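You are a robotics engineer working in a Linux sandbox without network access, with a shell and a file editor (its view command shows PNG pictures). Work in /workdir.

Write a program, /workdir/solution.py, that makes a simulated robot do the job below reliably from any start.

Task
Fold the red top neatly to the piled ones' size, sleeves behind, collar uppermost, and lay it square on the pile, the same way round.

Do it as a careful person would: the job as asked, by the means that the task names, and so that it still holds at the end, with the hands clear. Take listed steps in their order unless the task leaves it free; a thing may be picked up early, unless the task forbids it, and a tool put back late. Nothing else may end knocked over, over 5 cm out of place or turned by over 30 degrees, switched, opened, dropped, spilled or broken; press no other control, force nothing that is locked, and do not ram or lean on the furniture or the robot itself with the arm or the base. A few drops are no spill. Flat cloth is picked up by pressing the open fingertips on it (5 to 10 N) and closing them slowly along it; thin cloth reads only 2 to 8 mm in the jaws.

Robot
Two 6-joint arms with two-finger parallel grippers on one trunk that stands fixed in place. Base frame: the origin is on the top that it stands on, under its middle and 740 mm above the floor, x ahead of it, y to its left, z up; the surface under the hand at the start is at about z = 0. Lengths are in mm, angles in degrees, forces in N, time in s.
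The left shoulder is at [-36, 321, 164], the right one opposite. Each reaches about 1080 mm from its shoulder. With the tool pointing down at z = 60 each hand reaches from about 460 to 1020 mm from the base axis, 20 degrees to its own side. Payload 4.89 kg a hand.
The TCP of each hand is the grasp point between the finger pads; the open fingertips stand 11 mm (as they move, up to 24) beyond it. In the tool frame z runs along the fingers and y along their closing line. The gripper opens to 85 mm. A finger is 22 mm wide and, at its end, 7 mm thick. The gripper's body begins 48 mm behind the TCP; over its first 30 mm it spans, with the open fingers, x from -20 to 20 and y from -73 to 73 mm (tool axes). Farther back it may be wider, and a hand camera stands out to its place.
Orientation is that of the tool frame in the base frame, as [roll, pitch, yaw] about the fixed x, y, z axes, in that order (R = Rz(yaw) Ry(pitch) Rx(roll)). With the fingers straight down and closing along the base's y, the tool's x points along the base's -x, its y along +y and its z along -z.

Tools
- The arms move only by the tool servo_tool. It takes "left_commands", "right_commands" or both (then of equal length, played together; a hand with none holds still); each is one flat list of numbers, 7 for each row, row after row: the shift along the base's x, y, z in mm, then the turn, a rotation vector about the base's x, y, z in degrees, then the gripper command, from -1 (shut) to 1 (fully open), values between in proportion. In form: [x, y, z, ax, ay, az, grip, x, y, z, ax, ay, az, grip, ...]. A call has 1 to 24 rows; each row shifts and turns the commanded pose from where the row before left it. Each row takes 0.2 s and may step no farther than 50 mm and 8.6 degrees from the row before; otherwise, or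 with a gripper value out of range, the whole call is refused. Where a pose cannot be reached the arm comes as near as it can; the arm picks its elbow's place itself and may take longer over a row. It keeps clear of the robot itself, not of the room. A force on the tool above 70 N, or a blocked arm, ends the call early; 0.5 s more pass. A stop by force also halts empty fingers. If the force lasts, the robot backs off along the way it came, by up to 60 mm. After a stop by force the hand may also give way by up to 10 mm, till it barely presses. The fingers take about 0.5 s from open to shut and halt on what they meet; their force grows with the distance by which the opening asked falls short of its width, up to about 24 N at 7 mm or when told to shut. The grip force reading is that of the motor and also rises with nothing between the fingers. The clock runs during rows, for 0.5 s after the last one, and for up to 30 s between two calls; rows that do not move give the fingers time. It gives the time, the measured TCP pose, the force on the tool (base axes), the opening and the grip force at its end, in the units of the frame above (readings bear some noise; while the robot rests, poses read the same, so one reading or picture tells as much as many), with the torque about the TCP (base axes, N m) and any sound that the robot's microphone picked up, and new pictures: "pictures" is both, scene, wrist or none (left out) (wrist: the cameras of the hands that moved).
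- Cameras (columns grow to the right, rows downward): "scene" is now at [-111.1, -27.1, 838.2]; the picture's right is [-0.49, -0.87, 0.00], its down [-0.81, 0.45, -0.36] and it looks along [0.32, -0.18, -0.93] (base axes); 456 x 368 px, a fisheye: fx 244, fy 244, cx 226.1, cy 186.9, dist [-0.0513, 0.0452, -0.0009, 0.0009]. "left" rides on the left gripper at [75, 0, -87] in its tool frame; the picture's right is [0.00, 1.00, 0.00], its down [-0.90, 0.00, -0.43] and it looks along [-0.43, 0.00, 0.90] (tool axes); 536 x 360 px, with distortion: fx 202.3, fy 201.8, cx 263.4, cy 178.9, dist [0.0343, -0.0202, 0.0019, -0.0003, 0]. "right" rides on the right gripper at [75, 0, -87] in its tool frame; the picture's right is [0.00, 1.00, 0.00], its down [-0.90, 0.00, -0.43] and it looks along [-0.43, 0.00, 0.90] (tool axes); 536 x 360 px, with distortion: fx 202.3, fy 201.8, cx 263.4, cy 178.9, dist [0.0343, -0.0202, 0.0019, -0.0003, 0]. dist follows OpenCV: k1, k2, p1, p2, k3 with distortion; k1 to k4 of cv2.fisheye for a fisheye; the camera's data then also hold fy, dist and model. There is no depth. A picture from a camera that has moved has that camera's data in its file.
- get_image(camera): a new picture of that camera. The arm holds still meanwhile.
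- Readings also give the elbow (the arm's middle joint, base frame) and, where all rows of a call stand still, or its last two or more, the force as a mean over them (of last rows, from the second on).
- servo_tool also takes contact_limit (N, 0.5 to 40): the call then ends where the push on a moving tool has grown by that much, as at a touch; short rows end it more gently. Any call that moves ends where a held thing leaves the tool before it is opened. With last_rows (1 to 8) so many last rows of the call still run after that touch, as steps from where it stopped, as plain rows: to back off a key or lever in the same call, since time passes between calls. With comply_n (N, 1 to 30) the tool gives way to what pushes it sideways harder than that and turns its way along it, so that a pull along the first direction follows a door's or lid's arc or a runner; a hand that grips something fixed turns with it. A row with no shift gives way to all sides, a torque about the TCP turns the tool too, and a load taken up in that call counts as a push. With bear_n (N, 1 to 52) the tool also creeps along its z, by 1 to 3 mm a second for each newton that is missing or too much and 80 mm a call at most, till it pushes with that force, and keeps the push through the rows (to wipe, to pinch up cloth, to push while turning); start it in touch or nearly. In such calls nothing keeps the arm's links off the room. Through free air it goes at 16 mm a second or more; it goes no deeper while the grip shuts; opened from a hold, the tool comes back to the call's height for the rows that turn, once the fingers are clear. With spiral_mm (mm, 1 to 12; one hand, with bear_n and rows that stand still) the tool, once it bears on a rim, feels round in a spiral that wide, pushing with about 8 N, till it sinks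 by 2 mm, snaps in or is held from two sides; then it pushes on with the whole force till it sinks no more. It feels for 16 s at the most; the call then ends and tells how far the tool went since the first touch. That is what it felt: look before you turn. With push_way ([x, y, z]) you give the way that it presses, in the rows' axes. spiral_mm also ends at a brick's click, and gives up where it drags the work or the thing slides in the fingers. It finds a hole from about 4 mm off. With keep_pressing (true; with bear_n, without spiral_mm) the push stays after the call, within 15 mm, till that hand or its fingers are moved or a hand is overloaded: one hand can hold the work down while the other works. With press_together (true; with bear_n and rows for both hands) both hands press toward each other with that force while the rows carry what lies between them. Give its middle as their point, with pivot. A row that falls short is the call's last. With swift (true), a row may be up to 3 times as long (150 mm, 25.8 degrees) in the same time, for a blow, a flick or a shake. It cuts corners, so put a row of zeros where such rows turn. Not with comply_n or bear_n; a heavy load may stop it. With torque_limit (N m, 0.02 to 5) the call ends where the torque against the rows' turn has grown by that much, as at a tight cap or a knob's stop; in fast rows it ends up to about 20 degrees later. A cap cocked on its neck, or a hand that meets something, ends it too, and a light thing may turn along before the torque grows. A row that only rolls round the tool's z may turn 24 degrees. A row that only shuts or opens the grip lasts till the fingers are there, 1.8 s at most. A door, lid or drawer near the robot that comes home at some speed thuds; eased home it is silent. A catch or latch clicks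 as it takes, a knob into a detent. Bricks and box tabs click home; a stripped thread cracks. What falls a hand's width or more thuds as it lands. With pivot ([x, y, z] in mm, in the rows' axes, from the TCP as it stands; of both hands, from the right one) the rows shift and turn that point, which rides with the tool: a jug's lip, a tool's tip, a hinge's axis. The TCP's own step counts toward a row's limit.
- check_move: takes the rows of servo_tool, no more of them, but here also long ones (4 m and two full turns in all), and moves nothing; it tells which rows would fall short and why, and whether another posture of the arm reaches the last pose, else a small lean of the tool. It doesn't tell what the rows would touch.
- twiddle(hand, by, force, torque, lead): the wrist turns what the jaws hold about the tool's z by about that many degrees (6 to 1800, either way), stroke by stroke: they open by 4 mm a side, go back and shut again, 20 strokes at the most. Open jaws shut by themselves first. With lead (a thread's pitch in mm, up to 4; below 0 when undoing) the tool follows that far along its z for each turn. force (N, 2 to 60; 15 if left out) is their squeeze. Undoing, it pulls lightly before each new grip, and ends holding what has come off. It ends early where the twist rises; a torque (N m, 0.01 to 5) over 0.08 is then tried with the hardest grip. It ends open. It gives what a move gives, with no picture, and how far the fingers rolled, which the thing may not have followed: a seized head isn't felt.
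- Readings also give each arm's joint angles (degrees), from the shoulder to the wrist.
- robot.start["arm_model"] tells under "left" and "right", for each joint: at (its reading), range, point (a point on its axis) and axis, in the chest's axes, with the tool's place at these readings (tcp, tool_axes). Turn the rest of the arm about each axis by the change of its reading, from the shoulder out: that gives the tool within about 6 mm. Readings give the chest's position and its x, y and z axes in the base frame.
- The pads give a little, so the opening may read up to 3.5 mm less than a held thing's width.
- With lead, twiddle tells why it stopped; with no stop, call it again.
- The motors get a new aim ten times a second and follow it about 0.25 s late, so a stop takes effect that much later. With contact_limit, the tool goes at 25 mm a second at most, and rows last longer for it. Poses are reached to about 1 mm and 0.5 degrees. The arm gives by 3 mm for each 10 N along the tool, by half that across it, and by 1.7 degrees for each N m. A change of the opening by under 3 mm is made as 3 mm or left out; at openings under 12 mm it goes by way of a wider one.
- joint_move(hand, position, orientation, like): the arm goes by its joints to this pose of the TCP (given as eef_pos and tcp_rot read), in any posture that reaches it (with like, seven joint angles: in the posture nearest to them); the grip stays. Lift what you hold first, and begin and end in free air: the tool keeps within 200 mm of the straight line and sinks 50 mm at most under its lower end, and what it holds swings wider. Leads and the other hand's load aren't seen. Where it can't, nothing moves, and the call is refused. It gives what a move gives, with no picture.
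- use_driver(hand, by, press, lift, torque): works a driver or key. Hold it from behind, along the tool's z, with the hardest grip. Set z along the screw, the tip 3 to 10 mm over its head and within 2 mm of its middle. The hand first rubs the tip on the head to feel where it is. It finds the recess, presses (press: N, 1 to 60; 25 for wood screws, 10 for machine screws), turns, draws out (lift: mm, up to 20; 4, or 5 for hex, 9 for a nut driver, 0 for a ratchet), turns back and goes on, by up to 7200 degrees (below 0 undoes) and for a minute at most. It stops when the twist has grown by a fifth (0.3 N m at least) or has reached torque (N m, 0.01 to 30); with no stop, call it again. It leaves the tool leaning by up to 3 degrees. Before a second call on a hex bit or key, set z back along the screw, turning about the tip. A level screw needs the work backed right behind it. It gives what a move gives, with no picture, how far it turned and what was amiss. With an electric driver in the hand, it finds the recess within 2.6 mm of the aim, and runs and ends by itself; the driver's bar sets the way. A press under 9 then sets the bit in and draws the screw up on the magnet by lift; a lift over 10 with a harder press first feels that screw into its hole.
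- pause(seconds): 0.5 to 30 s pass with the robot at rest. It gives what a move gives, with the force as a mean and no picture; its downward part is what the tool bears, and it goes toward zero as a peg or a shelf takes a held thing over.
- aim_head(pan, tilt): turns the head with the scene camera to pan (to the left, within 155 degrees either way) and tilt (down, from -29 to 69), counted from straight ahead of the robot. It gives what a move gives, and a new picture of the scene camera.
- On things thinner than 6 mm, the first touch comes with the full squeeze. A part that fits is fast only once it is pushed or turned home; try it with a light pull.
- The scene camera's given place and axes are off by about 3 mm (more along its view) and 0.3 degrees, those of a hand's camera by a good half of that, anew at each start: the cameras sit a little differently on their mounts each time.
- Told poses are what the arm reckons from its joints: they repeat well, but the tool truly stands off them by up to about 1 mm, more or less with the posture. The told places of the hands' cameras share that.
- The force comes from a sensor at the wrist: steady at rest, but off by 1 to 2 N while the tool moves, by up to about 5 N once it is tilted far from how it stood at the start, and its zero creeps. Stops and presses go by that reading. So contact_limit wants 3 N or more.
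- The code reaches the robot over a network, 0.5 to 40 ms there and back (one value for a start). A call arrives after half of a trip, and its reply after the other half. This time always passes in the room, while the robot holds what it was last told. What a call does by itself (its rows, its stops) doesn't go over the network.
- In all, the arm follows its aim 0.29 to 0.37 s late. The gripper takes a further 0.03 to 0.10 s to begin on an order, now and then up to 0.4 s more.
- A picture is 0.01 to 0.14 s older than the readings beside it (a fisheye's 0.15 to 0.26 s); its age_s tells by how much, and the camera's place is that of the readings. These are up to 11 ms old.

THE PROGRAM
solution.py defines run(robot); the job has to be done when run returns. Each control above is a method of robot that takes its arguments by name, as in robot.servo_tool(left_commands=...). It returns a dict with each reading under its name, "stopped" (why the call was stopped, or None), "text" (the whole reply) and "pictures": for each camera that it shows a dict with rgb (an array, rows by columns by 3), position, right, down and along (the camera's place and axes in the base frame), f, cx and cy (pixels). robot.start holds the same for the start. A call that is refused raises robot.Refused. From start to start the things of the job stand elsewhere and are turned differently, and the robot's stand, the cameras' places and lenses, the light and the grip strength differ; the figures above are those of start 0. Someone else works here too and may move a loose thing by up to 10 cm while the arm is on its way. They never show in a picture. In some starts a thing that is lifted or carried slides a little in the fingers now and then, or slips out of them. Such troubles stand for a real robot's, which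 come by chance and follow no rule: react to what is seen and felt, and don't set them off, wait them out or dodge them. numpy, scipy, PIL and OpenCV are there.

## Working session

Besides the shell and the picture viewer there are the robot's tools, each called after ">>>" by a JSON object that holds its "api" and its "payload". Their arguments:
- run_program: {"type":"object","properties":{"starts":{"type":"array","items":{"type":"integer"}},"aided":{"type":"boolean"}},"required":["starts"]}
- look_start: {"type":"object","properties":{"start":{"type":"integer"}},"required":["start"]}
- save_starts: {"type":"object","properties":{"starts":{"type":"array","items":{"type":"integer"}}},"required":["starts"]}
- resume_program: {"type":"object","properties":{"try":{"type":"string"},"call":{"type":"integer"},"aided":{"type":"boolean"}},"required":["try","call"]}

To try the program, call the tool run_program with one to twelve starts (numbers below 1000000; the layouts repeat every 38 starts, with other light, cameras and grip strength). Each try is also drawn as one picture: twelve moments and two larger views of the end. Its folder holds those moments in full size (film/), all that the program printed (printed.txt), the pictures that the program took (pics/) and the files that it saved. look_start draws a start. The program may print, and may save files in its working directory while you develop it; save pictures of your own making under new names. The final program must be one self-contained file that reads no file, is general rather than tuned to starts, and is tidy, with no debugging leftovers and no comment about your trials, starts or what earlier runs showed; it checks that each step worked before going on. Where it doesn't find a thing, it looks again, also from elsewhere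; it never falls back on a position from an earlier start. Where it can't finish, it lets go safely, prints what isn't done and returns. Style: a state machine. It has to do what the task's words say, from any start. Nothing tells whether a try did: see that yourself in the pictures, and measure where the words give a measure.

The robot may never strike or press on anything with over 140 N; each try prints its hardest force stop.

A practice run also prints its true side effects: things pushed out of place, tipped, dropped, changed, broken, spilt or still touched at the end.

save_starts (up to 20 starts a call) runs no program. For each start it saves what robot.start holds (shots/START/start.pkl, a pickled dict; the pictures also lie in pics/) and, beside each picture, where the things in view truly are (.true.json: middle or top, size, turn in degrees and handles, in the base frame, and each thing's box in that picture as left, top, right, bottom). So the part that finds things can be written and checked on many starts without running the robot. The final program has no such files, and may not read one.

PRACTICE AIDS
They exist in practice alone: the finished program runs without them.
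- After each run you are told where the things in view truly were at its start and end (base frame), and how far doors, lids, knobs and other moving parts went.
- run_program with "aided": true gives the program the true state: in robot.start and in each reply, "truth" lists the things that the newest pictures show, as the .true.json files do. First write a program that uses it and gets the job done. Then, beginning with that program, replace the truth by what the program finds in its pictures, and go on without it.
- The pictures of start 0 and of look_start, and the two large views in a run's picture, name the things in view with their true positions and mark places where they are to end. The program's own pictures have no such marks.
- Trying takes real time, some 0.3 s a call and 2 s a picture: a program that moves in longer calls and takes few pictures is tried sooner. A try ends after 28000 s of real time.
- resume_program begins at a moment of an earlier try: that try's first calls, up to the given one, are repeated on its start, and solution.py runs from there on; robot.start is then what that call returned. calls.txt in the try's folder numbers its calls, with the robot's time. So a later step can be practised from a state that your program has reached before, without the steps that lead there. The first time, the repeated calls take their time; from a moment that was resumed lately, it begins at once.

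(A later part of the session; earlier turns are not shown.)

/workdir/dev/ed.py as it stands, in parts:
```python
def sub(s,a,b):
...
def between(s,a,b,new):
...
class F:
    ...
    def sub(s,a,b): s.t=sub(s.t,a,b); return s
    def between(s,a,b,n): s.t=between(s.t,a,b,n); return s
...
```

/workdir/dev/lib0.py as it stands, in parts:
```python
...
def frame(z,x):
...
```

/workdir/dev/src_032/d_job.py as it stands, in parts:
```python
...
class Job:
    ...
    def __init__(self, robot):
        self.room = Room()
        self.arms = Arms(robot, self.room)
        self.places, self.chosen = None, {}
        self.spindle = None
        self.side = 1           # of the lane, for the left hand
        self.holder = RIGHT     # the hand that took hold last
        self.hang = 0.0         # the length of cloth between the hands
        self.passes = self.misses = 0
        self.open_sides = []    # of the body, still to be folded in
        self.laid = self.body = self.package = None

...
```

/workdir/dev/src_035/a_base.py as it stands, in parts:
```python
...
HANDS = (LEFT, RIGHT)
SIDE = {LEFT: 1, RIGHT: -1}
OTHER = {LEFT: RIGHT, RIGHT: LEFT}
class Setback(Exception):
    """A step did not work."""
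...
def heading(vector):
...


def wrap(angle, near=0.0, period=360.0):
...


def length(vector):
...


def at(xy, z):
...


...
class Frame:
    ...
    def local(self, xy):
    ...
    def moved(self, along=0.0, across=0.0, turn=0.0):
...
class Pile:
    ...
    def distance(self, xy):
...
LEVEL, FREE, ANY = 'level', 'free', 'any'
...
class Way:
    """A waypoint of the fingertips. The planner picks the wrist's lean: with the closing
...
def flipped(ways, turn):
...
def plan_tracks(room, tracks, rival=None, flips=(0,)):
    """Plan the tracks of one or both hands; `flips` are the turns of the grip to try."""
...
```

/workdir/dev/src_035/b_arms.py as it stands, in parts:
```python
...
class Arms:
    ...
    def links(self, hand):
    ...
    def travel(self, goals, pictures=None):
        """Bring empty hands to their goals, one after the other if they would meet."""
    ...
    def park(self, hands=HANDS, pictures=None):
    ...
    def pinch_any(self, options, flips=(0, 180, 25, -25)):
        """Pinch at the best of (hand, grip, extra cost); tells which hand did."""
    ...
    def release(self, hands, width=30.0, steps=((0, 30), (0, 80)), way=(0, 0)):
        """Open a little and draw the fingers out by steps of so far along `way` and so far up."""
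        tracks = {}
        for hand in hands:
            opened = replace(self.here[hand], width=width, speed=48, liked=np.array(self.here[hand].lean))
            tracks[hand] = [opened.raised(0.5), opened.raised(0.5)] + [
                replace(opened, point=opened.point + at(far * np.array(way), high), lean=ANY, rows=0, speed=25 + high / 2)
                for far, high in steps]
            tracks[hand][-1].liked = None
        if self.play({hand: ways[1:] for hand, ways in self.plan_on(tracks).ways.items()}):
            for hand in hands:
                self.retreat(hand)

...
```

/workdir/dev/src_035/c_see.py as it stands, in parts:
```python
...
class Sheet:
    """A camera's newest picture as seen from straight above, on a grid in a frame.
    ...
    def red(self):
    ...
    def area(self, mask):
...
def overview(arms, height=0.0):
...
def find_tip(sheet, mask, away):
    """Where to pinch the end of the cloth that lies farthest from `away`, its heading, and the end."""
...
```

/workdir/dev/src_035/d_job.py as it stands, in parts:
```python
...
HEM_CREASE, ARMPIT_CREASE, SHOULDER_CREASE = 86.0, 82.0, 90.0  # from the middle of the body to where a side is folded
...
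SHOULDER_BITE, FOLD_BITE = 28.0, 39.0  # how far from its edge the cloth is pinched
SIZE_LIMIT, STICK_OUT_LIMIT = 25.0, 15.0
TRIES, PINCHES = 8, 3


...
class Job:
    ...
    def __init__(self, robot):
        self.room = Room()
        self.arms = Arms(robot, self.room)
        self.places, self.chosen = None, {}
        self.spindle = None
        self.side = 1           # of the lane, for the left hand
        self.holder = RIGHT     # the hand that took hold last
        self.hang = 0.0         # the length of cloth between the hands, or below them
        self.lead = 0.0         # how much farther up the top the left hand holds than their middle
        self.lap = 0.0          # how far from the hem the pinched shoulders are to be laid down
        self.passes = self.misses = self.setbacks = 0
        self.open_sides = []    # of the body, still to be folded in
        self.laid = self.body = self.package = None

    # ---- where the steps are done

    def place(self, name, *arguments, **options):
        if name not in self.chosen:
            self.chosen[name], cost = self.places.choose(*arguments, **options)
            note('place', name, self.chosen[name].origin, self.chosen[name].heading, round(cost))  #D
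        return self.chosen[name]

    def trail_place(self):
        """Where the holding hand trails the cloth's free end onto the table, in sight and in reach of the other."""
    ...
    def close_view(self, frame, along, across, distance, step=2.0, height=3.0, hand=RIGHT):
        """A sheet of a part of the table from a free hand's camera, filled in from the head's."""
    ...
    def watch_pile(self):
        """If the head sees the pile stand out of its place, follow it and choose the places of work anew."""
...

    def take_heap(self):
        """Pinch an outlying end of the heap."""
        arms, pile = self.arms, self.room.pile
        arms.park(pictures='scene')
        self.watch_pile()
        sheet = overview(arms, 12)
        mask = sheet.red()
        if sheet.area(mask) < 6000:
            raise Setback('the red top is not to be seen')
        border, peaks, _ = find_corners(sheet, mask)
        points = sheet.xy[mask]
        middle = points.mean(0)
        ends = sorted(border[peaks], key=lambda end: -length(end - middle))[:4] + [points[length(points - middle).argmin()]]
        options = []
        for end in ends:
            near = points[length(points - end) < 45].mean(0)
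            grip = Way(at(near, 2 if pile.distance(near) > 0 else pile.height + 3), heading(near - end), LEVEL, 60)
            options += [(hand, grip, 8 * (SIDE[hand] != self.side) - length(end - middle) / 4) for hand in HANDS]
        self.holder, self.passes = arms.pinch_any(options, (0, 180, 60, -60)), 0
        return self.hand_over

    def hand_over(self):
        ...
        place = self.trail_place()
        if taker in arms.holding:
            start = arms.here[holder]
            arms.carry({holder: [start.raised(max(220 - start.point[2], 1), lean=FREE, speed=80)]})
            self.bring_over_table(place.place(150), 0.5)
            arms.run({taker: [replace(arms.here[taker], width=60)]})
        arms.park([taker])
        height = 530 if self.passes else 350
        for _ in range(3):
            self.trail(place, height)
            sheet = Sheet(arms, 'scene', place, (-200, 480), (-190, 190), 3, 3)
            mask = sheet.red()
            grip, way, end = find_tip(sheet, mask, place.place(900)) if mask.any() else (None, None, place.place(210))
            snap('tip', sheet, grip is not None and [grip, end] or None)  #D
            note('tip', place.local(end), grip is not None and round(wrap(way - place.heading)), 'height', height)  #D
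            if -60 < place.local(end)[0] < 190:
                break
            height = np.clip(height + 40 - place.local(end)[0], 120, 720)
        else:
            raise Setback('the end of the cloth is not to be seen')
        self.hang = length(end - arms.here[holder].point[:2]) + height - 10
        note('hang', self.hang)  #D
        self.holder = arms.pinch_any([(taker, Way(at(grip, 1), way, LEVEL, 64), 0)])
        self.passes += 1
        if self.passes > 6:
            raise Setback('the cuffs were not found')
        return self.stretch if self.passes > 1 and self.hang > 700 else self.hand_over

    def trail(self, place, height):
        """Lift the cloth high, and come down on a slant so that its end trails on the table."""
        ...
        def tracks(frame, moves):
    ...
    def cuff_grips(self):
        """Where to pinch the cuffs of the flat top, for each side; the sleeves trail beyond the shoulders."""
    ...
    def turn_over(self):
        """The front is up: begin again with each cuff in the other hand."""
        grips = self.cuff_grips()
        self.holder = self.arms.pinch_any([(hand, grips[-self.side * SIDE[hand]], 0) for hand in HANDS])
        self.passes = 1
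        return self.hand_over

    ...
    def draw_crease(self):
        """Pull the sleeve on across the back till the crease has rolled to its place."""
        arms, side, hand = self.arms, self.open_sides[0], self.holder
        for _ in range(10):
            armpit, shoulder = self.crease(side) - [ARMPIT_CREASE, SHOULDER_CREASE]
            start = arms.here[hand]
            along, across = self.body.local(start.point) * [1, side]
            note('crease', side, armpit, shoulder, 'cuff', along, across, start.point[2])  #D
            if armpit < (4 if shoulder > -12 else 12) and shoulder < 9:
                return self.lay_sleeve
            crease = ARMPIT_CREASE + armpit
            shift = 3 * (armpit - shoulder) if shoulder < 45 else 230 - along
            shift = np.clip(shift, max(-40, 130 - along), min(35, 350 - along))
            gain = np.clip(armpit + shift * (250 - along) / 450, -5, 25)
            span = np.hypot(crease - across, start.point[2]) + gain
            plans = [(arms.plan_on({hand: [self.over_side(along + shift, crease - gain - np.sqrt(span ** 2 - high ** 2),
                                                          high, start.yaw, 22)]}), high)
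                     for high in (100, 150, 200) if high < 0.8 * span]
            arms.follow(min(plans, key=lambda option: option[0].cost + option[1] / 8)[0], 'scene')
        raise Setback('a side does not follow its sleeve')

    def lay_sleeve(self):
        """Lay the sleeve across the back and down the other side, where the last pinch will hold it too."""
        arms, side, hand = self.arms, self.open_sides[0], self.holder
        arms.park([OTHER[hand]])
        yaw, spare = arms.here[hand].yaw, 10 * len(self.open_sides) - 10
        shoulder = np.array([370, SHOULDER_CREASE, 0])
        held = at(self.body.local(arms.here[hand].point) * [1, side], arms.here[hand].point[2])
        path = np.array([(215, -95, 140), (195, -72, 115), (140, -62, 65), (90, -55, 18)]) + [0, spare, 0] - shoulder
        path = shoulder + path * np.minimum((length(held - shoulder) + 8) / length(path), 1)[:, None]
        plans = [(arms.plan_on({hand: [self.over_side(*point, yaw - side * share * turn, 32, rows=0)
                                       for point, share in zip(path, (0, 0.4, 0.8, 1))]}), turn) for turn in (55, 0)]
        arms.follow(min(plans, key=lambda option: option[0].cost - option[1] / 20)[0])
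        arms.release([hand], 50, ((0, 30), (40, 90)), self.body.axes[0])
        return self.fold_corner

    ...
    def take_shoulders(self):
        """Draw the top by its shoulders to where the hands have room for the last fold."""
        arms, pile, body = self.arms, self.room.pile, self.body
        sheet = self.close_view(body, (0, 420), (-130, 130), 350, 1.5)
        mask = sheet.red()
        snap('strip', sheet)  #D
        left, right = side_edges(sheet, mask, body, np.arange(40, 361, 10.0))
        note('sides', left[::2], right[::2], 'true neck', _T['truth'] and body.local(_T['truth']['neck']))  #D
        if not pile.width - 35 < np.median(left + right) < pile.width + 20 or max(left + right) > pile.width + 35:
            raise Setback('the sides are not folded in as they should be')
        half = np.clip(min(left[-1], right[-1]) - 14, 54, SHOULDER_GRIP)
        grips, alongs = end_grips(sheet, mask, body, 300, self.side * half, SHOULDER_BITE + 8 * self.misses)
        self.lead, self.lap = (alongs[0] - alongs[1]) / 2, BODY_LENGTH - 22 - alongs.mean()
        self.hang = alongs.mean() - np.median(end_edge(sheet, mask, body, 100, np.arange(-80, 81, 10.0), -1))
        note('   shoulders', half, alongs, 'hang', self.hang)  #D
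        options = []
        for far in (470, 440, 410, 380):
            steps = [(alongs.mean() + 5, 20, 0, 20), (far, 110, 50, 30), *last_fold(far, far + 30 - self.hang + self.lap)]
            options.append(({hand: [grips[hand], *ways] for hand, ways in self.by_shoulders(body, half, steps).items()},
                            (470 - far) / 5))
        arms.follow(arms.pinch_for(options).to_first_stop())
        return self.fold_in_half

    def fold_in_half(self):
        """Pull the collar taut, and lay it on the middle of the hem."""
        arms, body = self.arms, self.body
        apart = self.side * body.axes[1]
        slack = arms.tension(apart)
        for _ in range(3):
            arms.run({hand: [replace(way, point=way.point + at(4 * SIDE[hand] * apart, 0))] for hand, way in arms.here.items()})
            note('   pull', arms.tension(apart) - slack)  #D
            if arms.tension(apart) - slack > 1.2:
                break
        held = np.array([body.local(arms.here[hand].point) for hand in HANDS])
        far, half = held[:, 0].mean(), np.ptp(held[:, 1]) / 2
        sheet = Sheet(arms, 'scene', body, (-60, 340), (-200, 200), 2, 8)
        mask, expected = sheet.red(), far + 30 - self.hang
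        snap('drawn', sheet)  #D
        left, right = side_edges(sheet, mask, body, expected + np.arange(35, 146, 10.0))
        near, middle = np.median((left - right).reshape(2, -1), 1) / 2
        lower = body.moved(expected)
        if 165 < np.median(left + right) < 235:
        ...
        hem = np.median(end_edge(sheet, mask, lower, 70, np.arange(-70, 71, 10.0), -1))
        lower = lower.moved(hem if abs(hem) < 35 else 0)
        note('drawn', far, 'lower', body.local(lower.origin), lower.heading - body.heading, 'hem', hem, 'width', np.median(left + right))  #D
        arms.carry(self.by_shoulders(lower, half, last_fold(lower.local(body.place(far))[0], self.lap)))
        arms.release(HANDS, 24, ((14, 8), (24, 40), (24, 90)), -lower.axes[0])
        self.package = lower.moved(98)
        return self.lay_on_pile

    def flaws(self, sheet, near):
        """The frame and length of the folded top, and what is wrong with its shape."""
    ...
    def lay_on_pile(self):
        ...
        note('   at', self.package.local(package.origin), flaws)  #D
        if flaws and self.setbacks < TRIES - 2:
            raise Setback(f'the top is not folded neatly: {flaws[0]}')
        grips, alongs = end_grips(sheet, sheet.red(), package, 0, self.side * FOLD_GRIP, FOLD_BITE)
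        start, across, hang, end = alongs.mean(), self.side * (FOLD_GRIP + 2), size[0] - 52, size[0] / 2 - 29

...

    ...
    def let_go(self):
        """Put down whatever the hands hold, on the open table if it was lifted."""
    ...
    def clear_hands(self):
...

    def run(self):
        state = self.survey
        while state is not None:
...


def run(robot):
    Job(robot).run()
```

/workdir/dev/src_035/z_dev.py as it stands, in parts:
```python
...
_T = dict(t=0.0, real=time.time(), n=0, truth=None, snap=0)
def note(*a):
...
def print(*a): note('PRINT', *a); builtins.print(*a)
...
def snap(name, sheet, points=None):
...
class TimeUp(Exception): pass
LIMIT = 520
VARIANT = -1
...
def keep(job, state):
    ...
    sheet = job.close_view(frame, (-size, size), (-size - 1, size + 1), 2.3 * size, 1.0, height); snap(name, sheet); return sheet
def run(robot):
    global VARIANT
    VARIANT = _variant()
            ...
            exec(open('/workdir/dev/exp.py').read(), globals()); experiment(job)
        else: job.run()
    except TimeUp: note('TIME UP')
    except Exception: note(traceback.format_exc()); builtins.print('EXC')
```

View /workdir/dev/v.png

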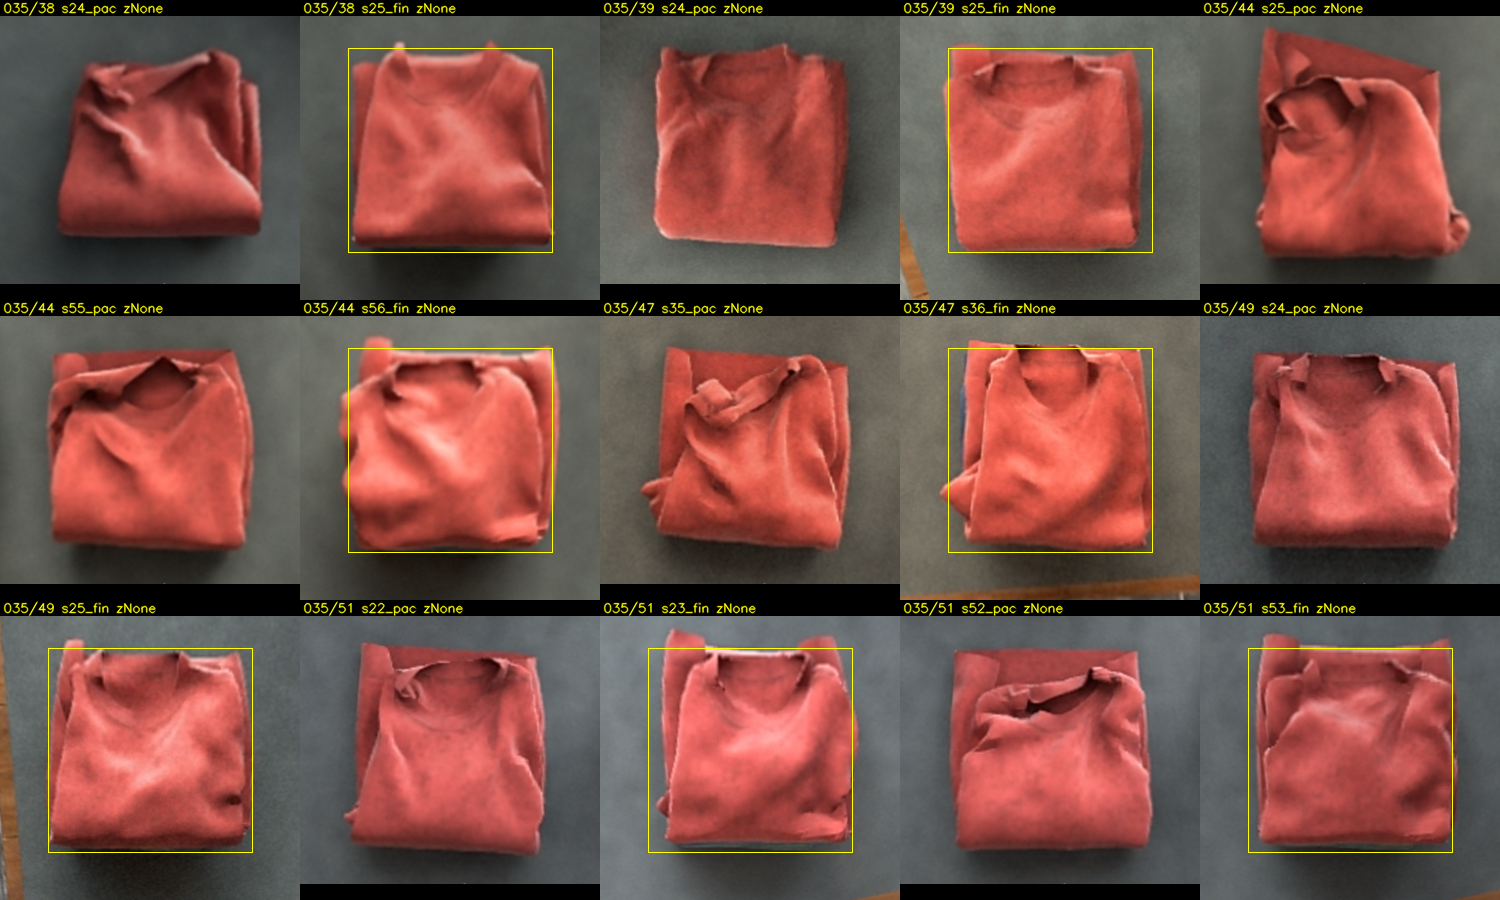

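View /workdir/runs/035_start39/film.png

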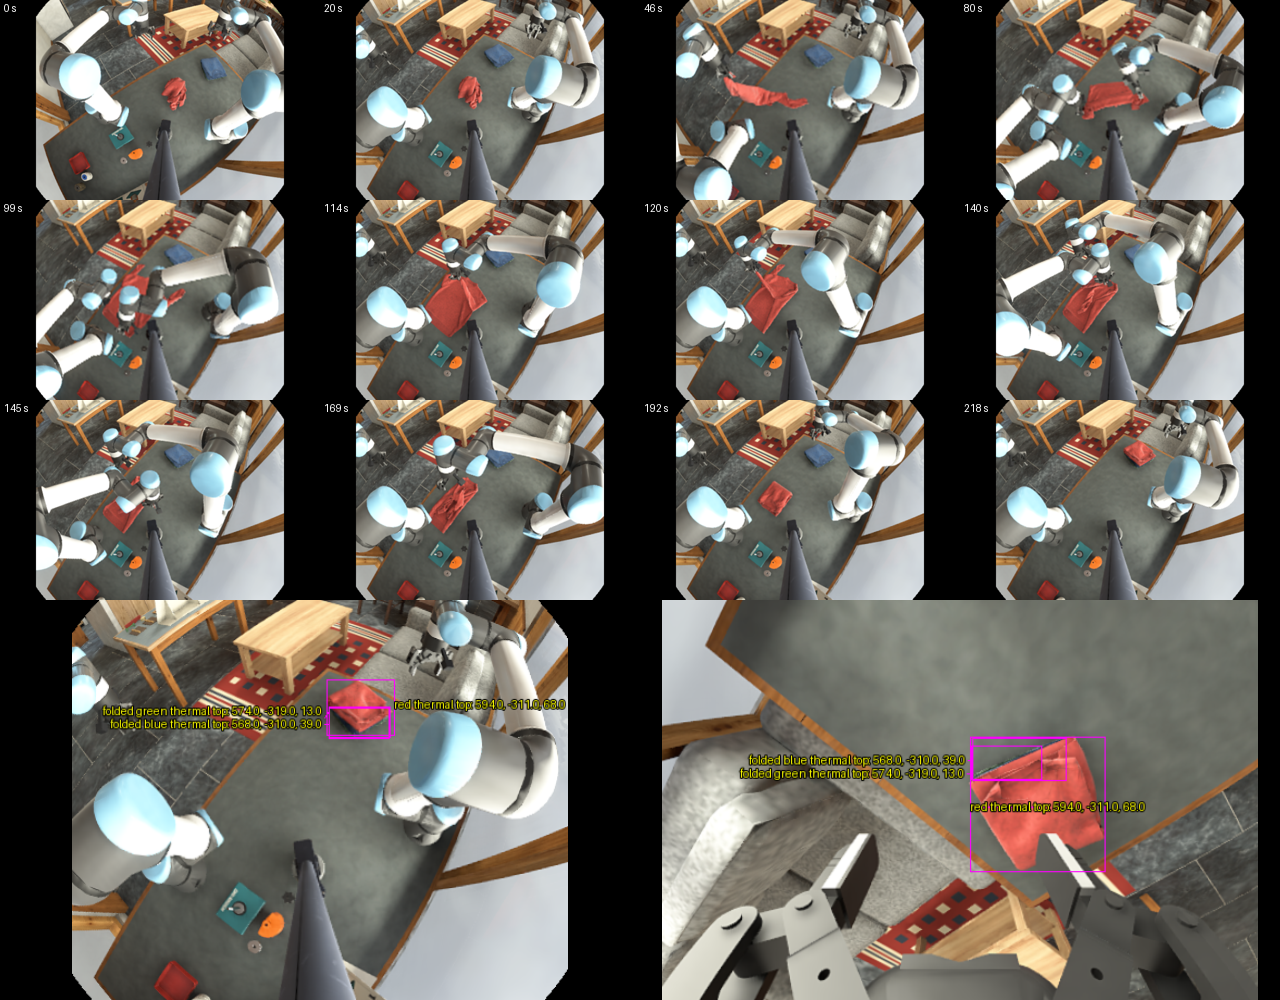

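```bash
cd /workdir; cat > /tmp/e1.py <<'EOF'
import sys; sys.path.insert(0,'/workdir/dev')
from ed import *
with F('src/d_job.py') as f:
    f.between("        for _ in range(10):\n            armpit", "            span = np.hypot", '''        for step in range(10):
            armpit, shoulder = self.crease(side) - [ARMPIT_CREASE, SHOULDER_CREASE]
            start = arms.here[hand]
            along, across = self.body.local(start.point) * [1, side]
            note('crease', side, armpit, shoulder, 'cuff', along, across, start.point[2])  #D
            if armpit < (5 if shoulder > -3 else 13) and shoulder < 9:
                return self.lay_sleeve
            crease = ARMPIT_CREASE + armpit
            shift = 3 * (armpit - shoulder) if shoulder < 45 else 230 - along
            shift = np.clip(shift, max(-40, 130 - along), min(70, 430 - along) if step else 35)
            at_armpit = armpit + shift * (250 - along) / 450
            at_shoulder = shoulder + shift * (350 - along - shift / 2) / 450
            gain = np.clip(np.clip(at_shoulder + 3, at_armpit - 10, at_armpit), -5, 25)
''')
    f.sub("(length(held - shoulder) + 8) / length(path)", "length(held - shoulder) / length(path)")
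    f.sub("BODY_LENGTH - 22 - alongs.mean()", "BODY_LENGTH - 31 - alongs.mean()")
    f.sub("hem if abs(hem) < 35 else 0)", "hem if abs(hem) < 35 else 5)")
    f.sub("size[0] / 2 - 29", "size[0] / 2 - 21")
    f.sub("        self.package = lower.moved(98)\n", "        self.package, self.bundled = lower.moved(98), True\n")
    f.sub("        self.open_sides = []    #", "        self.bundled = False    # the cloth is folded on itself, and would stay so if it were pinched right through\n        self.open_sides = []    #")
    f.between("    def take_heap(self):", "        border, peaks, _ =", '''    def take_heap(self):
        """Pinch an outlying end of the heap; of a bundle only the top layer, so that it falls open."""
        arms, pile = self.arms, self.room.pile
        arms.park(pictures='scene')
        self.watch_pile()
        sheet = overview(arms, 12)
        if sheet.area(sheet.red()) < 6000:
            raise Setback('the red top is not to be seen')
        if np.median(pile.distance(sheet.xy[sheet.red()])) < 0:
            sheet = overview(arms, pile.height + 15)
        mask = sheet.red()
''')
    f.between("        ends = sorted(border[peaks]", "        return self.hand_over\n", '''        ends = [] if self.bundled else sorted(border[peaks], key=lambda end: -length(end - middle))[:4]
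        options = []
        for end in ends + [points[length(points - middle).argmin()]]:
            near = points[length(points - end) < 45].mean(0)
            height = (2 if pile.distance(near) > 0 else pile.height + 3) + self.bundled * (10 - 5 * self.misses)
            grip = Way(at(near, height), heading(near - end), LEVEL, 60)
            options += [(hand, grip, 8 * (SIDE[hand] != self.side) - length(end - middle) / 4) for hand in HANDS]
        self.holder = arms.pinch_any(options, (0, 180, 60, -60))
        self.passes, self.bundled = 0, False
''')
    f.between("        for _ in range(3):\n            self.trail(place, height)", "        self.hang = length(end", '''        for _ in range(3):
            self.trail(place, height)
            sheet = Sheet(arms, 'scene', place, (-200, 480), (-190, 190), 3, 3)
            mask = sheet.red()
            grip, way, end = find_tip(sheet, mask, place.place(900)) if mask.any() else (None, None, place.place(240))
            snap('tip', sheet, grip is not None and [grip, end] or None)  #D
            note('tip', place.local(end), grip is not None and round(wrap(way - place.heading)), 'height', height)  #D
            if -60 < place.local(end)[0] < (190 if height > LOWEST_TRAIL else 235):
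                break
            if height == LOWEST_TRAIL:
                self.bundled = True
                raise Setback('the cloth does not fall open')
            height = np.clip(height + 40 - place.local(end)[0], LOWEST_TRAIL, 720)
        else:
            raise Setback('the end of the cloth is not to be seen')
''')
    f.sub("SIZE_LIMIT, STICK_OUT_LIMIT = 25.0, 15.0\nTRIES, PINCHES = 8, 3\n", '''LOWEST_TRAIL = 70.0
SIZE_LIMIT, STICK_OUT_LIMIT = 25.0, 15.0
PINCHES = 3
REFOLD_TIME, GIVE_UP_TIME = 700.0, 1100.0  # in seconds: till when an untidy fold is done again, and any new start made
''')
    f.sub("if flaws and self.setbacks < TRIES - 2:", "if flaws and self.time() < REFOLD_TIME:")
    f.sub("        self.passes = self.misses = self.setbacks = 0\n", "        self.passes = self.misses = 0\n")
    f.sub("    # ---- where the steps are done\n", '''    def time(self):
        return self.arms.reading['time_s']

    # ---- where the steps are done
''')
    f.sub('''        if not pile.width - 35 < np.median(left + right) < pile.width + 20 or max(left + right) > pile.width + 35:
''', '''        if not (pile.width - 35 < np.median(left + right) < pile.width + 20 and max(left + right) < pile.width + 35
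                and 66 < min(*left[:-5], *right[:-5]) and max(*left, *right) < 126):
''')
    f.between("    def run(self):\n        state = self.survey", "def run(robot)", '''    def give_up(self):
        self.let_go()
        self.clear_hands()
        print('Not done: the top is not folded on the pile.')
        return None

    def recover(self, state, trouble):
        """The state that follows a setback."""
        undisturbed = isinstance(trouble, Miss) or isinstance(trouble, NoRoom) and not self.arms.holding
        self.misses = (self.misses + 1) % PINCHES if undisturbed else 0
        if self.misses:
            if isinstance(trouble, NoRoom):
                self.clear_hands()
            return state
        self.setbacks += 1
        if self.setbacks > SETBACKS or self.time() > GIVE_UP_TIME:
            return self.give_up
        stuck = state == self.hand_over and not isinstance(trouble, Slip)
        return self.hang_again if self.arms.holding and not stuck else self.start_over

    def run(self):
        state = self.survey
        while state is not None:
            note('STATE', state.__name__); keep(self, state)  #D
            try:
                state, self.misses = state(), 0
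            except Setback as trouble:
                print(f'{state.__name__}: {trouble}')
                state = self.recover(state, trouble)


''')
    f.sub("        self.passes = self.misses = 0\n", "        self.passes = self.misses = self.setbacks = 0\n")
    f.sub("PINCHES = 3\n", "PINCHES, SETBACKS = 3, 12\n")
    f.sub('''        grips = self.cuff_grips()
        self.holder = self.arms''', '''        if self.time() > GIVE_UP_TIME:
            raise Setback('the top does not come to lie face down')
        grips = self.cuff_grips()
        self.holder = self.arms''')
with F('src/b_arms.py') as f:
    f.sub("            tracks[hand][-1].liked = None\n", "            tracks[hand][-1] = replace(tracks[hand][-1], liked=None, width=max(width, 60))\n")
    f.sub('"""Open a little and draw the fingers out by steps of so far along `way` and so far up."""', '"""Open a little, draw the fingers out by steps of so far along `way` and so far up, and open wide in the last."""')
EOF
python3 /tmp/e1.py; cat dev/mockall.sh; cat dev/build.py; cat dev/sum.py | head -40
```

```text
#!/bin/bash
# parallel dry runs
cd /workdir; rm -rf /tmp/mk; mkdir -p /tmp/mk
printf '%s\n' "$@" | OMP_NUM_THREADS=1 OPENBLAS_NUM_THREADS=1 xargs -P 2 -I{} sh -c 'MOCKDIR=/tmp/mk/{} python3 dev/mock.py {} >/tmp/mk/{}.out 2>&1'
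for n in "$@"; do echo "$n: $(grep -E 'place lane|plans|PRINT|  plan |cpu' /tmp/mk/$n/log.txt | grep -v '  plan ' | sed 's/   plans //; s/place lane//' | tr -d '\n' | tr -s ' ' | cut -c1-260) $(grep -c Traceback /tmp/mk/$n.out)"; done
import sys,re,glob
parts=sorted(glob.glob('/workdir/src/[a-y]_*.py')); s=''.join(open(f).read() for f in parts)
if len(sys.argv)>1 and sys.argv[1]=='final': s=''.join(l for l in s.splitlines(True) if not l.rstrip().endswith('#D'))
else: s+=open('/workdir/src/z_dev.py').read()
compile(s,'solution.py','exec'); open('/workdir/solution.py','w').write(s); print(len(s.splitlines()),'lines')
import sys,re,glob
for d in sorted(glob.glob(f'/workdir/runs/{sys.argv[1]}_start*'),key=lambda d:int(d.split('start')[1])):
    print('==',d.split('start')[1]); cr=[]
    for l in open(d+'/log.txt'):
        l=re.sub(r' +',' ',re.sub(r'(\d)\.0?([ \]\n])',r'\1\2',l)).strip()
        if l.startswith('crease'):
            p=l.split(); cr.append('(%s,%s|%d,%d,%s)'%(p[2],p[3],float(p[5]),float(p[6]),p[7])); continue
        if cr and l.startswith('STATE'): print('  ',*cr[-int(sys.argv[2]) if len(sys.argv)>2 else 0:],len(cr)); cr=[]
        if re.match(r'PRINT|ASTRAY|flat|neck|sides|shoulders|pull -?[0-9.]+$|measured|package|at |FINAL|drawn|PILE|TIME|Trace|face|tips',l): print(l[:190])
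```

```bash
cd /workdir; cat > /tmp/e2.py <<'EOF'
import sys; sys.path.insert(0,'/workdir/dev')
from ed import *
with F('src/z_dev.py') as f:
    f.sub("LIMIT = 520", "LIMIT = 330")
    f.sub("        else: job.run()\n", '''        else:
            job.run()
            if _T['truth']: pat(job)
''')
    f.sub("def run(robot):\n    global VARIANT", '''def pat(job):
    global LIMIT
    arms, pile = job.arms, job.room.pile
    LIMIT = _T['t'] + 100
    note('TOPZ', {k: v for k, v in _T['truth'].items() if k not in ('own_corners',)})
    if VARIANT in REDO:
        job.bundled = True
        job.survey = job.take_heap
        return job.run()
    spots = [(-65, 55), (-65, -55), (-20, 0)]
    ways = [Way(at(pile.frame.place(*s), pile.height + h), pile.frame.heading, LEVEL, 30, 30) for s in spots for h in (70, 22, 70)]
    plan = min((plan_tracks(job.room, {h: ways}, arms.links(OTHER[h]), (0, 180)) for h in HANDS), key=lambda p: p.cost)
    (hand, ways), = plan.ways.items()
    arms.travel({hand: ways[0]})
    ways = flipped(ways, arms.here[hand].yaw - ways[0].yaw)
    for i in range(len(spots)):
        arms.run({hand: ways[3 * i:3 * i + 2]})
        arms.run({hand: [ways[3 * i + 2]]}, 'both')
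        note('TOPZ', spots[i], _T['truth'].get('top_z'))
    sheet = job.close_view(pile.frame, (-110, 110), (-111, 111), 380, 1.0, pile.height + 16)
    snap('final', sheet); job.flaws(sheet, pile.frame.heading)
    note('TOPZ', {k: v for k, v in _T['truth'].items() if k not in ('own_corners',)})
REDO = (53, 56)
def run(robot):
    global VARIANT''')
EOF
python3 /tmp/e2.py; python3 dev/build.py; sed -n 1,60p dev/mock.py; bash dev/mockall.sh 1 6; tail -3 /tmp/mk/1/log.txt
```

```text
1948 lines
"""dry run without the simulator: perfect arm, start picture, faked perception"""
import sys,os,pickle,time,json
D=os.environ.get('MOCKDIR','/tmp/mock'); os.makedirs(D,exist_ok=True); os.chdir(D); open('log.txt','w')
exec(open('/workdir/solution.py').read())
class Mock:
    def __init__(s,n):
        s.start=pickle.load(open(f'/workdir/shots/{n}/start.pkl','rb')); s.r=dict(s.start); s.t=0; s.c=time.process_time()
    def servo_tool(s,**k):
        r=dict(s.r); r['text']=''; r['stopped']=None
        if 'contact_limit' in k: k={q:(v[:7*7] if 'comm' in q else v) for q,v in k.items()}; r['stopped']='touch'
        for h in HANDS:
            if h+'_commands' in k:
                rows=np.reshape(k[h+'_commands'],(-1,7)); p=np.array(r[h+'_eef_pos']); R=Rotation.from_euler('xyz',r[h+'_tcp_rot'],degrees=True); m=3 if k.get('swift') else 1
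                assert len(rows)<=24 and length(rows[:,:3]).max()<=50*m and length(rows[:,3:6]).max()<=8.6*m and abs(rows[:,6]).max()<=1,rows
                assert h not in JOB.arms.holding or rows[:,6].max()<-.99,'opens'
                for w in rows: p=p+w[:3]; R=Rotation.from_rotvec(w[3:6],degrees=True)*R
                r[h+'_eef_pos']=p; r[h+'_tcp_rot']=R.as_euler('xyz',degrees=True); r[h+'_width']=max((rows[-1,6]+1)*42.5,2.5)
        d=np.array(r['left_eef_pos'])-r['right_eef_pos']; f=max(length(d)-800,0)*.04*d/length(d); r['left_wrist_force']=-f; r['right_wrist_force']=f
        s.t+=.2*len(rows)+.5+time.process_time()-s.c; s.c=time.process_time(); r['time_s']=s.t; s.r=r; return r
    def aim_head(s,**k): return s.r
    def get_image(s,**k): return s.r
exec(open('/workdir/dev/mock_more.py').read())
for n in map(int,sys.argv[1:]):
    VARIANT=0; N=n; FLIPS=[]; note('=====',n); _T['t']=0; LIMIT=1e9; JOB=Job(_Proxy(Mock(n))); c=time.process_time(); JOB.run(); note('cpu',time.process_time()-c)
1:  1 [140. 240.] -52.5 5[('left', -34, 40), ('right', -26, 20), ('left', -30, 40), ('right', -22, 40), ('left', -28, 40), ('right', -20, 40), ('left', -27, 40), ('right', -19, 24), ('left', 0, 40), ('right', 8, 40)][('right', 0, 40)][('left', 0, 40)][('left+righ 0
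6:  1 [ 160. -240.] 45.0 6 -1 [460. 140.] -127.5 6[('left', -33, 28), ('right', -25, 28), ('left', -29, 40), ('right', -21, 40), ('left', -27, 35), ('right', -19, 35), ('left', -27, 40), ('right', -19, 40), ('left', 0, 40), ('right', 8, 40)][('right', 0, 40)][('l 0
FINAL [0. 0.] astray [0. 0.] [] true neck None
PRINT Done.
cpu 17.9
```

```bash
cd /workdir; for r in 028 029 030 031 032 033 034 035; do echo $r $(ls -d runs/${r}_* | sed 's/.*start//' | awk '{print $1%38}' | sort -n); done
```

```text
028 1 2 3 8 10 13 14 16 21 22 26 36
029 0 1 2 14 22 26
030 0
031 22
032 3 5 7 8 10 26
033 0 3 5 7 8 25
034 2 7 12 14 21 36
035 0 1 6 9 11 13
```

>>> {"api": "run_program", "payload": {"starts": [53,54,55,56,57,58], "aided": true}}

```text
start 53: the program ran to its end; ended at 332 s after 141 calls; force stops 0; side effects: thermal top is still touched; picture: runs/036_start53/film.png
truly, at the start (base frame, mm): red thermal top middle [214.0, 6.0, 27.0], its own corners (two of the hem, then the upper outer ends) [[267.0, -75.0, 2.0], [127.0, 107.0, 4.0], [203.0, 57.0, 1.0], [231.0, -1.0, 1.0]], the middle of its top edge [125.0, 10.0, 2.0], 16% lying open; folded blue thermal top middle [493.0, -295.0, 39.0], turned 136.0 degrees; folded green thermal top middle [509.0, -298.0, 13.0], turned 133.0 degrees
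truly, at the end (base frame, mm): red thermal top middle [294.0, 38.0, 18.0], its own corners (two of the hem, then the upper outer ends) [[342.0, -2.0, 132.0], [517.0, -74.0, 3.0], [461.0, 45.0, 16.0], [211.0, -146.0, 15.0]], the middle of its top edge [370.0, -94.0, 4.0], 74% lying open; folded blue thermal top middle [493.0, -295.0, 39.0], turned 136.0 degrees; folded green thermal top middle [509.0, -298.0, 13.0], turned 133.0 degrees
lay_on_pile: the top is not folded neatly: it is not the size of the pile

start 54: the program ran to its end; ended at 331 s after 140 calls; force stops 0; side effects: none; picture: runs/036_start54/film.png
truly, at the start (base frame, mm): red thermal top middle [289.0, 29.0, 27.0], its own corners (two of the hem, then the upper outer ends) [[384.0, 13.0, 2.0], [155.0, 32.0, 4.0], [243.0, 55.0, 1.0], [305.0, 36.0, 1.0]], the middle of its top edge [225.0, -35.0, 2.0], 16% lying open; folded blue thermal top middle [482.0, -193.0, 39.0], turned 141.0 degrees; folded green thermal top middle [504.0, -191.0, 13.0], turned 138.0 degrees
truly, at the end (base frame, mm): red thermal top middle [221.0, -59.0, 12.0], its own corners (two of the hem, then the upper outer ends) [[144.0, -179.0, 16.0], [237.0, -161.0, 14.0], [199.0, 79.0, 28.0], [320.0, 46.0, 14.0]], the middle of its top edge [311.0, 122.0, 2.0], 41% lying open; folded blue thermal top middle [482.0, -193.0, 39.0], turned 141.0 degrees; folded green thermal top middle [504.0, -191.0, 13.0], turned 138.0 degrees; star knob middle [-113.0, 113.0, 12.0], turned 135.0 degrees
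fold_corner: a pinch caught no cloth
take_shoulders: the sides are not folded in as they should be

start 55: the program ran to its end; ended at 331 s after 139 calls; force stops 0; side effects: thermal top is still touched; picture: runs/036_start55/film.png
truly, at the start (base frame, mm): red thermal top middle [295.0, 36.0, 27.0], its own corners (two of the hem, then the upper outer ends) [[365.0, -31.0, 2.0], [187.0, 115.0, 4.0], [273.0, 84.0, 1.0], [313.0, 33.0, 1.0]], the middle of its top edge [207.0, 20.0, 2.0], 16% lying open; folded blue thermal top middle [497.0, -258.0, 39.0], turned 172.0 degrees; folded green thermal top middle [514.0, -257.0, 13.0], turned 169.0 degrees
truly, at the end (base frame, mm): red thermal top middle [474.0, -397.0, 180.0], its own corners (two of the hem, then the upper outer ends) [[422.0, -381.0, 147.0], [520.0, -400.0, 115.0], [441.0, -391.0, 123.0], [488.0, -415.0, 115.0]], the middle of its top edge [470.0, -430.0, 64.0], 8% lying open; folded blue thermal top middle [497.0, -258.0, 39.0], turned 172.0 degrees; folded green thermal top middle [514.0, -257.0, 13.0], turned 169.0 degrees

start 56: the program ran to its end; ended at 226 s after 93 calls; force stops 0; side effects: none; picture: runs/036_start56/film.png
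truly, at the start (base frame, mm): red thermal top middle [246.0, 35.0, 27.0], its own corners (two of the hem, then the upper outer ends) [[297.0, -46.0, 2.0], [159.0, 137.0, 4.0], [235.0, 87.0, 1.0], [262.0, 28.0, 1.0]], the middle of its top edge [156.0, 41.0, 2.0], 16% lying open; folded blue thermal top middle [549.0, -204.0, 39.0], turned 168.0 degrees; folded green thermal top middle [569.0, -203.0, 13.0], turned 166.0 degrees
truly, at the end (base frame, mm): red thermal top middle [563.0, -178.0, 67.0], its own corners (two of the hem, then the upper outer ends) [[533.0, -194.0, 59.0], [599.0, -223.0, 57.0], [493.0, -221.0, 66.0], [579.0, -233.0, 57.0]], the middle of its top edge [543.0, -295.0, 59.0], 24% lying open; folded blue thermal top middle [549.0, -204.0, 39.0], turned 168.0 degrees; folded green thermal top middle [569.0, -203.0, 13.0], turned 166.0 degrees
Done.
EXC

start 57: the program ran to its end; ended at 331 s after 142 calls; force stops 0; side effects: none; picture: runs/036_start57/film.png
truly, at the start (base frame, mm): red thermal top middle [319.0, -14.0, 27.0], its own corners (two of the hem, then the upper outer ends) [[413.0, -33.0, 2.0], [185.0, -6.0, 4.0], [274.0, 14.0, 1.0], [335.0, -7.0, 1.0]], the middle of its top edge [253.0, -75.0, 2.0], 16% lying open; folded blue thermal top middle [505.0, -232.0, 39.0], turned 132.0 degrees; folded green thermal top middle [517.0, -237.0, 13.0], turned 130.0 degrees
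truly, at the end (base frame, mm): red thermal top middle [233.0, 14.0, 11.0], its own corners (two of the hem, then the upper outer ends) [[137.0, -167.0, 5.0], [139.0, 190.0, 4.0], [254.0, 175.0, 1.0], [261.0, -152.0, 1.0]], the middle of its top edge [292.0, 11.0, 2.0], 47% lying open; folded blue thermal top middle [505.0, -232.0, 39.0], turned 132.0 degrees; folded green thermal top middle [517.0, -237.0, 13.0], turned 130.0 degrees
lay_on_pile: the top is not folded neatly: it is not the size of the pile

start 58: the program ran to its end; ended at 330 s after 144 calls; force stops 0; side effects: none; picture: runs/036_start58/film.png
truly, at the start (base frame, mm): red thermal top middle [243.0, -54.0, 27.0], its own corners (two of the hem, then the upper outer ends) [[308.0, -126.0, 2.0], [140.0, 31.0, 4.0], [224.0, -6.0, 1.0], [261.0, -58.0, 1.0]], the middle of its top edge [154.0, -64.0, 2.0], 16% lying open; folded blue thermal top middle [563.0, -207.0, 39.0], turned 109.0 degrees; folded green thermal top middle [567.0, -217.0, 13.0], turned 106.0 degrees
truly, at the end (base frame, mm): red thermal top middle [242.0, 105.0, 12.0], its own corners (two of the hem, then the upper outer ends) [[197.0, 228.0, 18.0], [118.0, 138.0, 11.0], [382.0, 33.0, 12.0], [308.0, -20.0, 28.0]], the middle of its top edge [398.0, -35.0, 5.0], 41% lying open; brush stand middle [-129.0, 285.0, 66.0], turned 142.0 degrees; star knob middle [-113.0, 113.0, 12.0], turned 135.0 degrees; dust guard middle [-192.0, 175.0, 46.0], turned 135.0 degrees; clamp disc middle [-255.0, 255.0, 6.0], turned 135.0 degrees; folded blue thermal top middle [563.0, -207.0, 39.0], turned 109.0 degrees; folded green thermal top middle [567.0, -217.0, 13.0], turned 106.0 degrees
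take_shoulders: the sides are not folded in as they should be
```

```bash
cd /workdir; python3 dev/sum.py 036 | cut -c1-230; tail -12 runs/036_start56/log.txt | cut -c1-400
```

```text
== 53
measured [199 197] [2 1 2 5] fill 95.6
measured [195 190] [1 1 1 7] fill 94
flat [398 17] 3.6 length 399 width 318
tips 12.1 2 14 -2
face 59.7
neck [261 -0] true [261 0] front False TRUE -1
   (53,43|315,-30,125) (25,19|345,-99,100) (3,-1|363,-143,100) 3
   (65,35|315,-30,125) (31,12|350,-98,100) (21,17|407,-122,100) (7,7|419,-157,100) (3,3|419,-171,100) 5
sides [ 75 81 86 89 92 95 100 104 98 87 81 86 86 86 86 86 87] [ 94 100 103 104 106 104 104 104 104 103 100 98 98 95 92 96 95] true neck [404 2]
shoulders 65 [374 366] hang 359
pull 0.9
pull 2.3
drawn 470 lower [142 19] 2.9 hem 1 width 196
measured [198 197] [1 1 1 6] fill 95.6
measured [196 190] [1 1 0 6] fill 93.9
measured [200 217] [ 9 7 4 18] fill 83.7
package -3.6 200.6 218.4 out 17.9 pile 196.5 190.9
at [-11 4] ['it is not the size of the pile', 'a part of it sticks out']
PRINT lay_on_pile: the top is not folded neatly: it is not the size of the pile
flat [386 6] 1.4 length 404 width 313
tips 9.8 -9 8.6 -7
face 155.1
neck [247 -8] true [246 -6] front True TRUE 1
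flat [405 12] 1.4 length 420 width 316
tips 11.7 -5 3.7 13
face 60.7
neck [268 -5] true [266 -4] front False TRUE -1
TIME UP
== 54
measured [198 199] [6 2 2 2] fill 94.5
measured [192 194] [7 1 1 1] fill 93.4
flat [404 22] 2.5 length 420 width 317
tips 10.2 0 4.3 10
face 58.8
neck [270 0] true [269 -3] front False TRUE -1
   (63,26|315,-30,125) (23,3|350,-98,100) (-1,-7|410,-102,100) 3
   (53,49|315,-30,125) (43,37|275,-99,100) (19,9|293,-151,100) (3,-1|323,-182,100) 4
PRINT fold_corner: a pinch caught no cloth
sides [ 89 92 91 102 105 102 95 90 89 90 92 92 92 92 92 92 90] [65 68 71 74 76 77 77 79 80 82 82 82 82 82 80 82 82] true neck [404 -2]
PRINT take_shoulders: the sides are not folded in as they should be
flat [397 13] 1.1 length 411 width 316
tips 12.6 26 3.4 31
face 45.6
neck [260 26] true [261 21] front False TRUE -1
   (71,94|315,-30,125) (51,70|275,-97,100) (29,28|235,-123,150) (5,-2|238,-178,150) (3,-3|259,-212,100) 5
   (67,53|315,-30,125) (49,31|275,-97,100) (17,3|329,-149,100) (3,-3|371,-162,100) 4
TIME UP
== 55
measured [200 193] [6 3 2 2] fill 94.8
measured [191 193] [7 1 1 1] fill 93.3
flat [394 7] 0.7 length 381 width 311
tips 12.3 21 10.4 21
face 102.7
neck [255 21] true [252 24] front True TRUE -1
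flat [389 1] 1.4 length 398 width 307
tips 9.8 -1 9.6 -12
face 173.8
neck [249 -7] true [245 -3] front True TRUE 1
flat [397 17] 2.9 length 408 width 311
tips 12.8 -1 8.9 -6
face 38.6
neck [255 -3] true [250 -0] front False TRUE -1
   (65,82|315,-30,125) (48,43|275,-98,100) (37,51|290,-150,100) (15,11|250,-201,100) (-1,-5|262,-232,100) 5
   (66,58|315,-30,125) (53,58|275,-97,100) (29,37|235,-149,100) (9,-1|211,-201,100) (-1,-9|241,-222,100) 5
sides [ 93 98 101 101 101 101 101 99 98 96 95 93 92 93 93 91 93] [91 95 97 96 94 90 86 83 80 80 79 77 76 73 76 77 77] true neck [401 3]
shoulders 63 [369 359] hang 362
pull 0.4
pull 1.6
drawn 470 lower [130 -4] 1.9 hem -8 width 196
measured [199 193] [6 3 2 2] fill 95.3
measured [192 193] [7 1 1 1] fill 92.9
measured [201 194] [11 3 2 2] fill 91.4
package -0.8 201.7 195.2 out 10.7 pile 194.1 192.7
at [-6 5] []
TIME UP
== 56
measured [196 195] [4 1 1 3] fill 95.8
measured [191 194] [7 1 1 1] fill 93.5
flat [412 9] 0.4 length 403 width 315
tips 13.8 12 3.5 11
face 36.4
neck [274 12] true [273 11] front False TRUE -1
   (59,59|315,-30,125) (41,31|275,-98,100) (14,6|305,-150,100) (2,-8|329,-173,100) 4
   (51,39|315,-30,125) (21,39|350,-99,100) (9,19|310,-152,100) (3,-1|280,-179,100) 4
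sides [ 92 95 101 104 104 104 102 101 99 98 98 95 95 96 98 98 98] [ 95 98 101 100 98 97 94 92 91 89 88 86 82 80 86 89 92] true neck [404 -0]
shoulders 65 [367 352] hang 365.5
pull 0.6
pull 1.9
drawn 470 lower [141 10] 1.4 hem 6 width 198
measured [196 194] [2 2 1 1] fill 96.8
measured [191 193] [7 1 1 1] fill 93.4
measured [195 208] [2 1 2 4] fill 93.4
package -2.3 196.2 209.3 out 3.5 pile 194.4 192.3
at [-6 8] []
measured [201 211] [2 1 3 1] fill 94.6
package 1.1 201.7 212.1 out 2.8 pile 194.4 192.3
FINAL [-1 2] astray [ 5 12] [] true neck [93 11]
PRINT Done.
Traceback (most recent call last):
== 57
measured [201 194] [2 2 1 6] fill 94.7
measured [195 192] [2 1 1 7] fill 93.1
ASTRAY left 42 [219 348 109] [60 26]
ASTRAY right 46 [ 29 202 109] [-30 0]
flat [401 5] 1.4 length 417 width 312
tips 12.4 -8 9.9 -6
face 60.3
neck [265 -7] true [263 -6] front False TRUE -1
   (63,55|315,-30,125) (41,53|275,-98,100) (13,21|235,-150,100) (-1,3|211,-175,100) 4
   (67,62|315,-30,125) (47,56|275,-97,100) (29,32|235,-149,100) (8,-10|226,-178,150) 4
sides [ 93 96 102 104 105 105 104 102 101 99 98 96 92 90 88 82 81] [ 99 106 112 121 119 116 113 109 102 96 92 93 98 101 103 103 104] true neck [403 -0]
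shoulders 65 [359 358] hang 370.5
pull -0.1
pull 1.9
drawn 470 lower [127 9] -0.5 hem -3 width 208
measured [201 194] [1 2 1 7] fill 94.6
measured [196 191] [1 1 1 6] fill 94
measured [211 221] [12 3 7 2] fill 87.4
package 1.6 211.5 222 out 11.6 pile 197 192
at [ -5 -11] ['it is not the size of the pile']
PRINT lay_on_pile: the top is not folded neatly: it is not the size of the pile
flat [388 -7] 0.7 length 390 width 299
tips 10.1 -22 8.7 -26
face 151.8
neck [246 -24] true [246 -21] front True TRUE 1
TIME UP
== 58
measured [203 195] [2 2 1 8] fill 95.2
measured [197 192] [1 2 1 7] fill 93.9
flat [412 10] 4 length 406 width 313
tips 12.3 10 11 8
face 45.9
neck [273 9] true [273 10] front False TRUE -1
   (55,29|315,-30,125) (9,5|350,-99,100) (-1,-3|362,-112,100) 3
   (58,42|315,-30,125) (34,26|350,-98,100) (21,19|374,-151,100) (7,15|380,-191,100) (1,13|356,-219,100) (-3,-34|320,-239,100) 6
sides [ 55 89 114 113 110 110 105 99 93 81 80 86 89 90 93 93 95] [ 95 100 108 110 110 109 107 104 101 94 94 94 95 95 95 94 91] true neck [406 3]
PRINT take_shoulders: the sides are not folded in as they should be
flat [414 2] -0.7 length 420 width 322
tips 11.6 15 9.9 17
face 45.1
neck [274 16] true [272 15] front False TRUE -1
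   (65,61|315,-30,125) (43,53|275,-98,100) (25,23|235,-150,100) (1,-3|241,-201,100) 4
   (74,90|315,-30,125) (58,71|275,-97,100) (34,36|235,-149,100) (11,8|229,-200,100) (-1,-10|238,-224,100) 5
TIME UP
                    ~~~^^^^^
  File "solution.py", line 1921, in pat
    return job.run()
           ~~~~~~~^^
  File "solution.py", line 1815, in run
    note('STATE', state.__name__); keep(self, state)  #D
                                   ~~~~^^^^^^^^^^^^^
  File "solution.py", line 1899, in keep
    pickle.dump(plain([d, job.arms.here, job.arms.holding, state.__name__]), open('job_%06.1f_%s.pkl' % (_T['t'], state.__name__), 'wb'))
    ~~~~~~~~~~~^^^^^^^^^^^^^^^^^^^^^^^^^^^^^^^^^^^^^^^^^^^^^^^^^^^^^^^^^^^^^^^^^^^^^^^^^^^^^^^^^^^^^^^^^^^^^^^^^^^^^^^^^^^^^^^^^^^^^^^^^^
_pickle.PicklingError: Can't pickle <class '<run_path>.Job'>: import of module '<run_path>' failed
```

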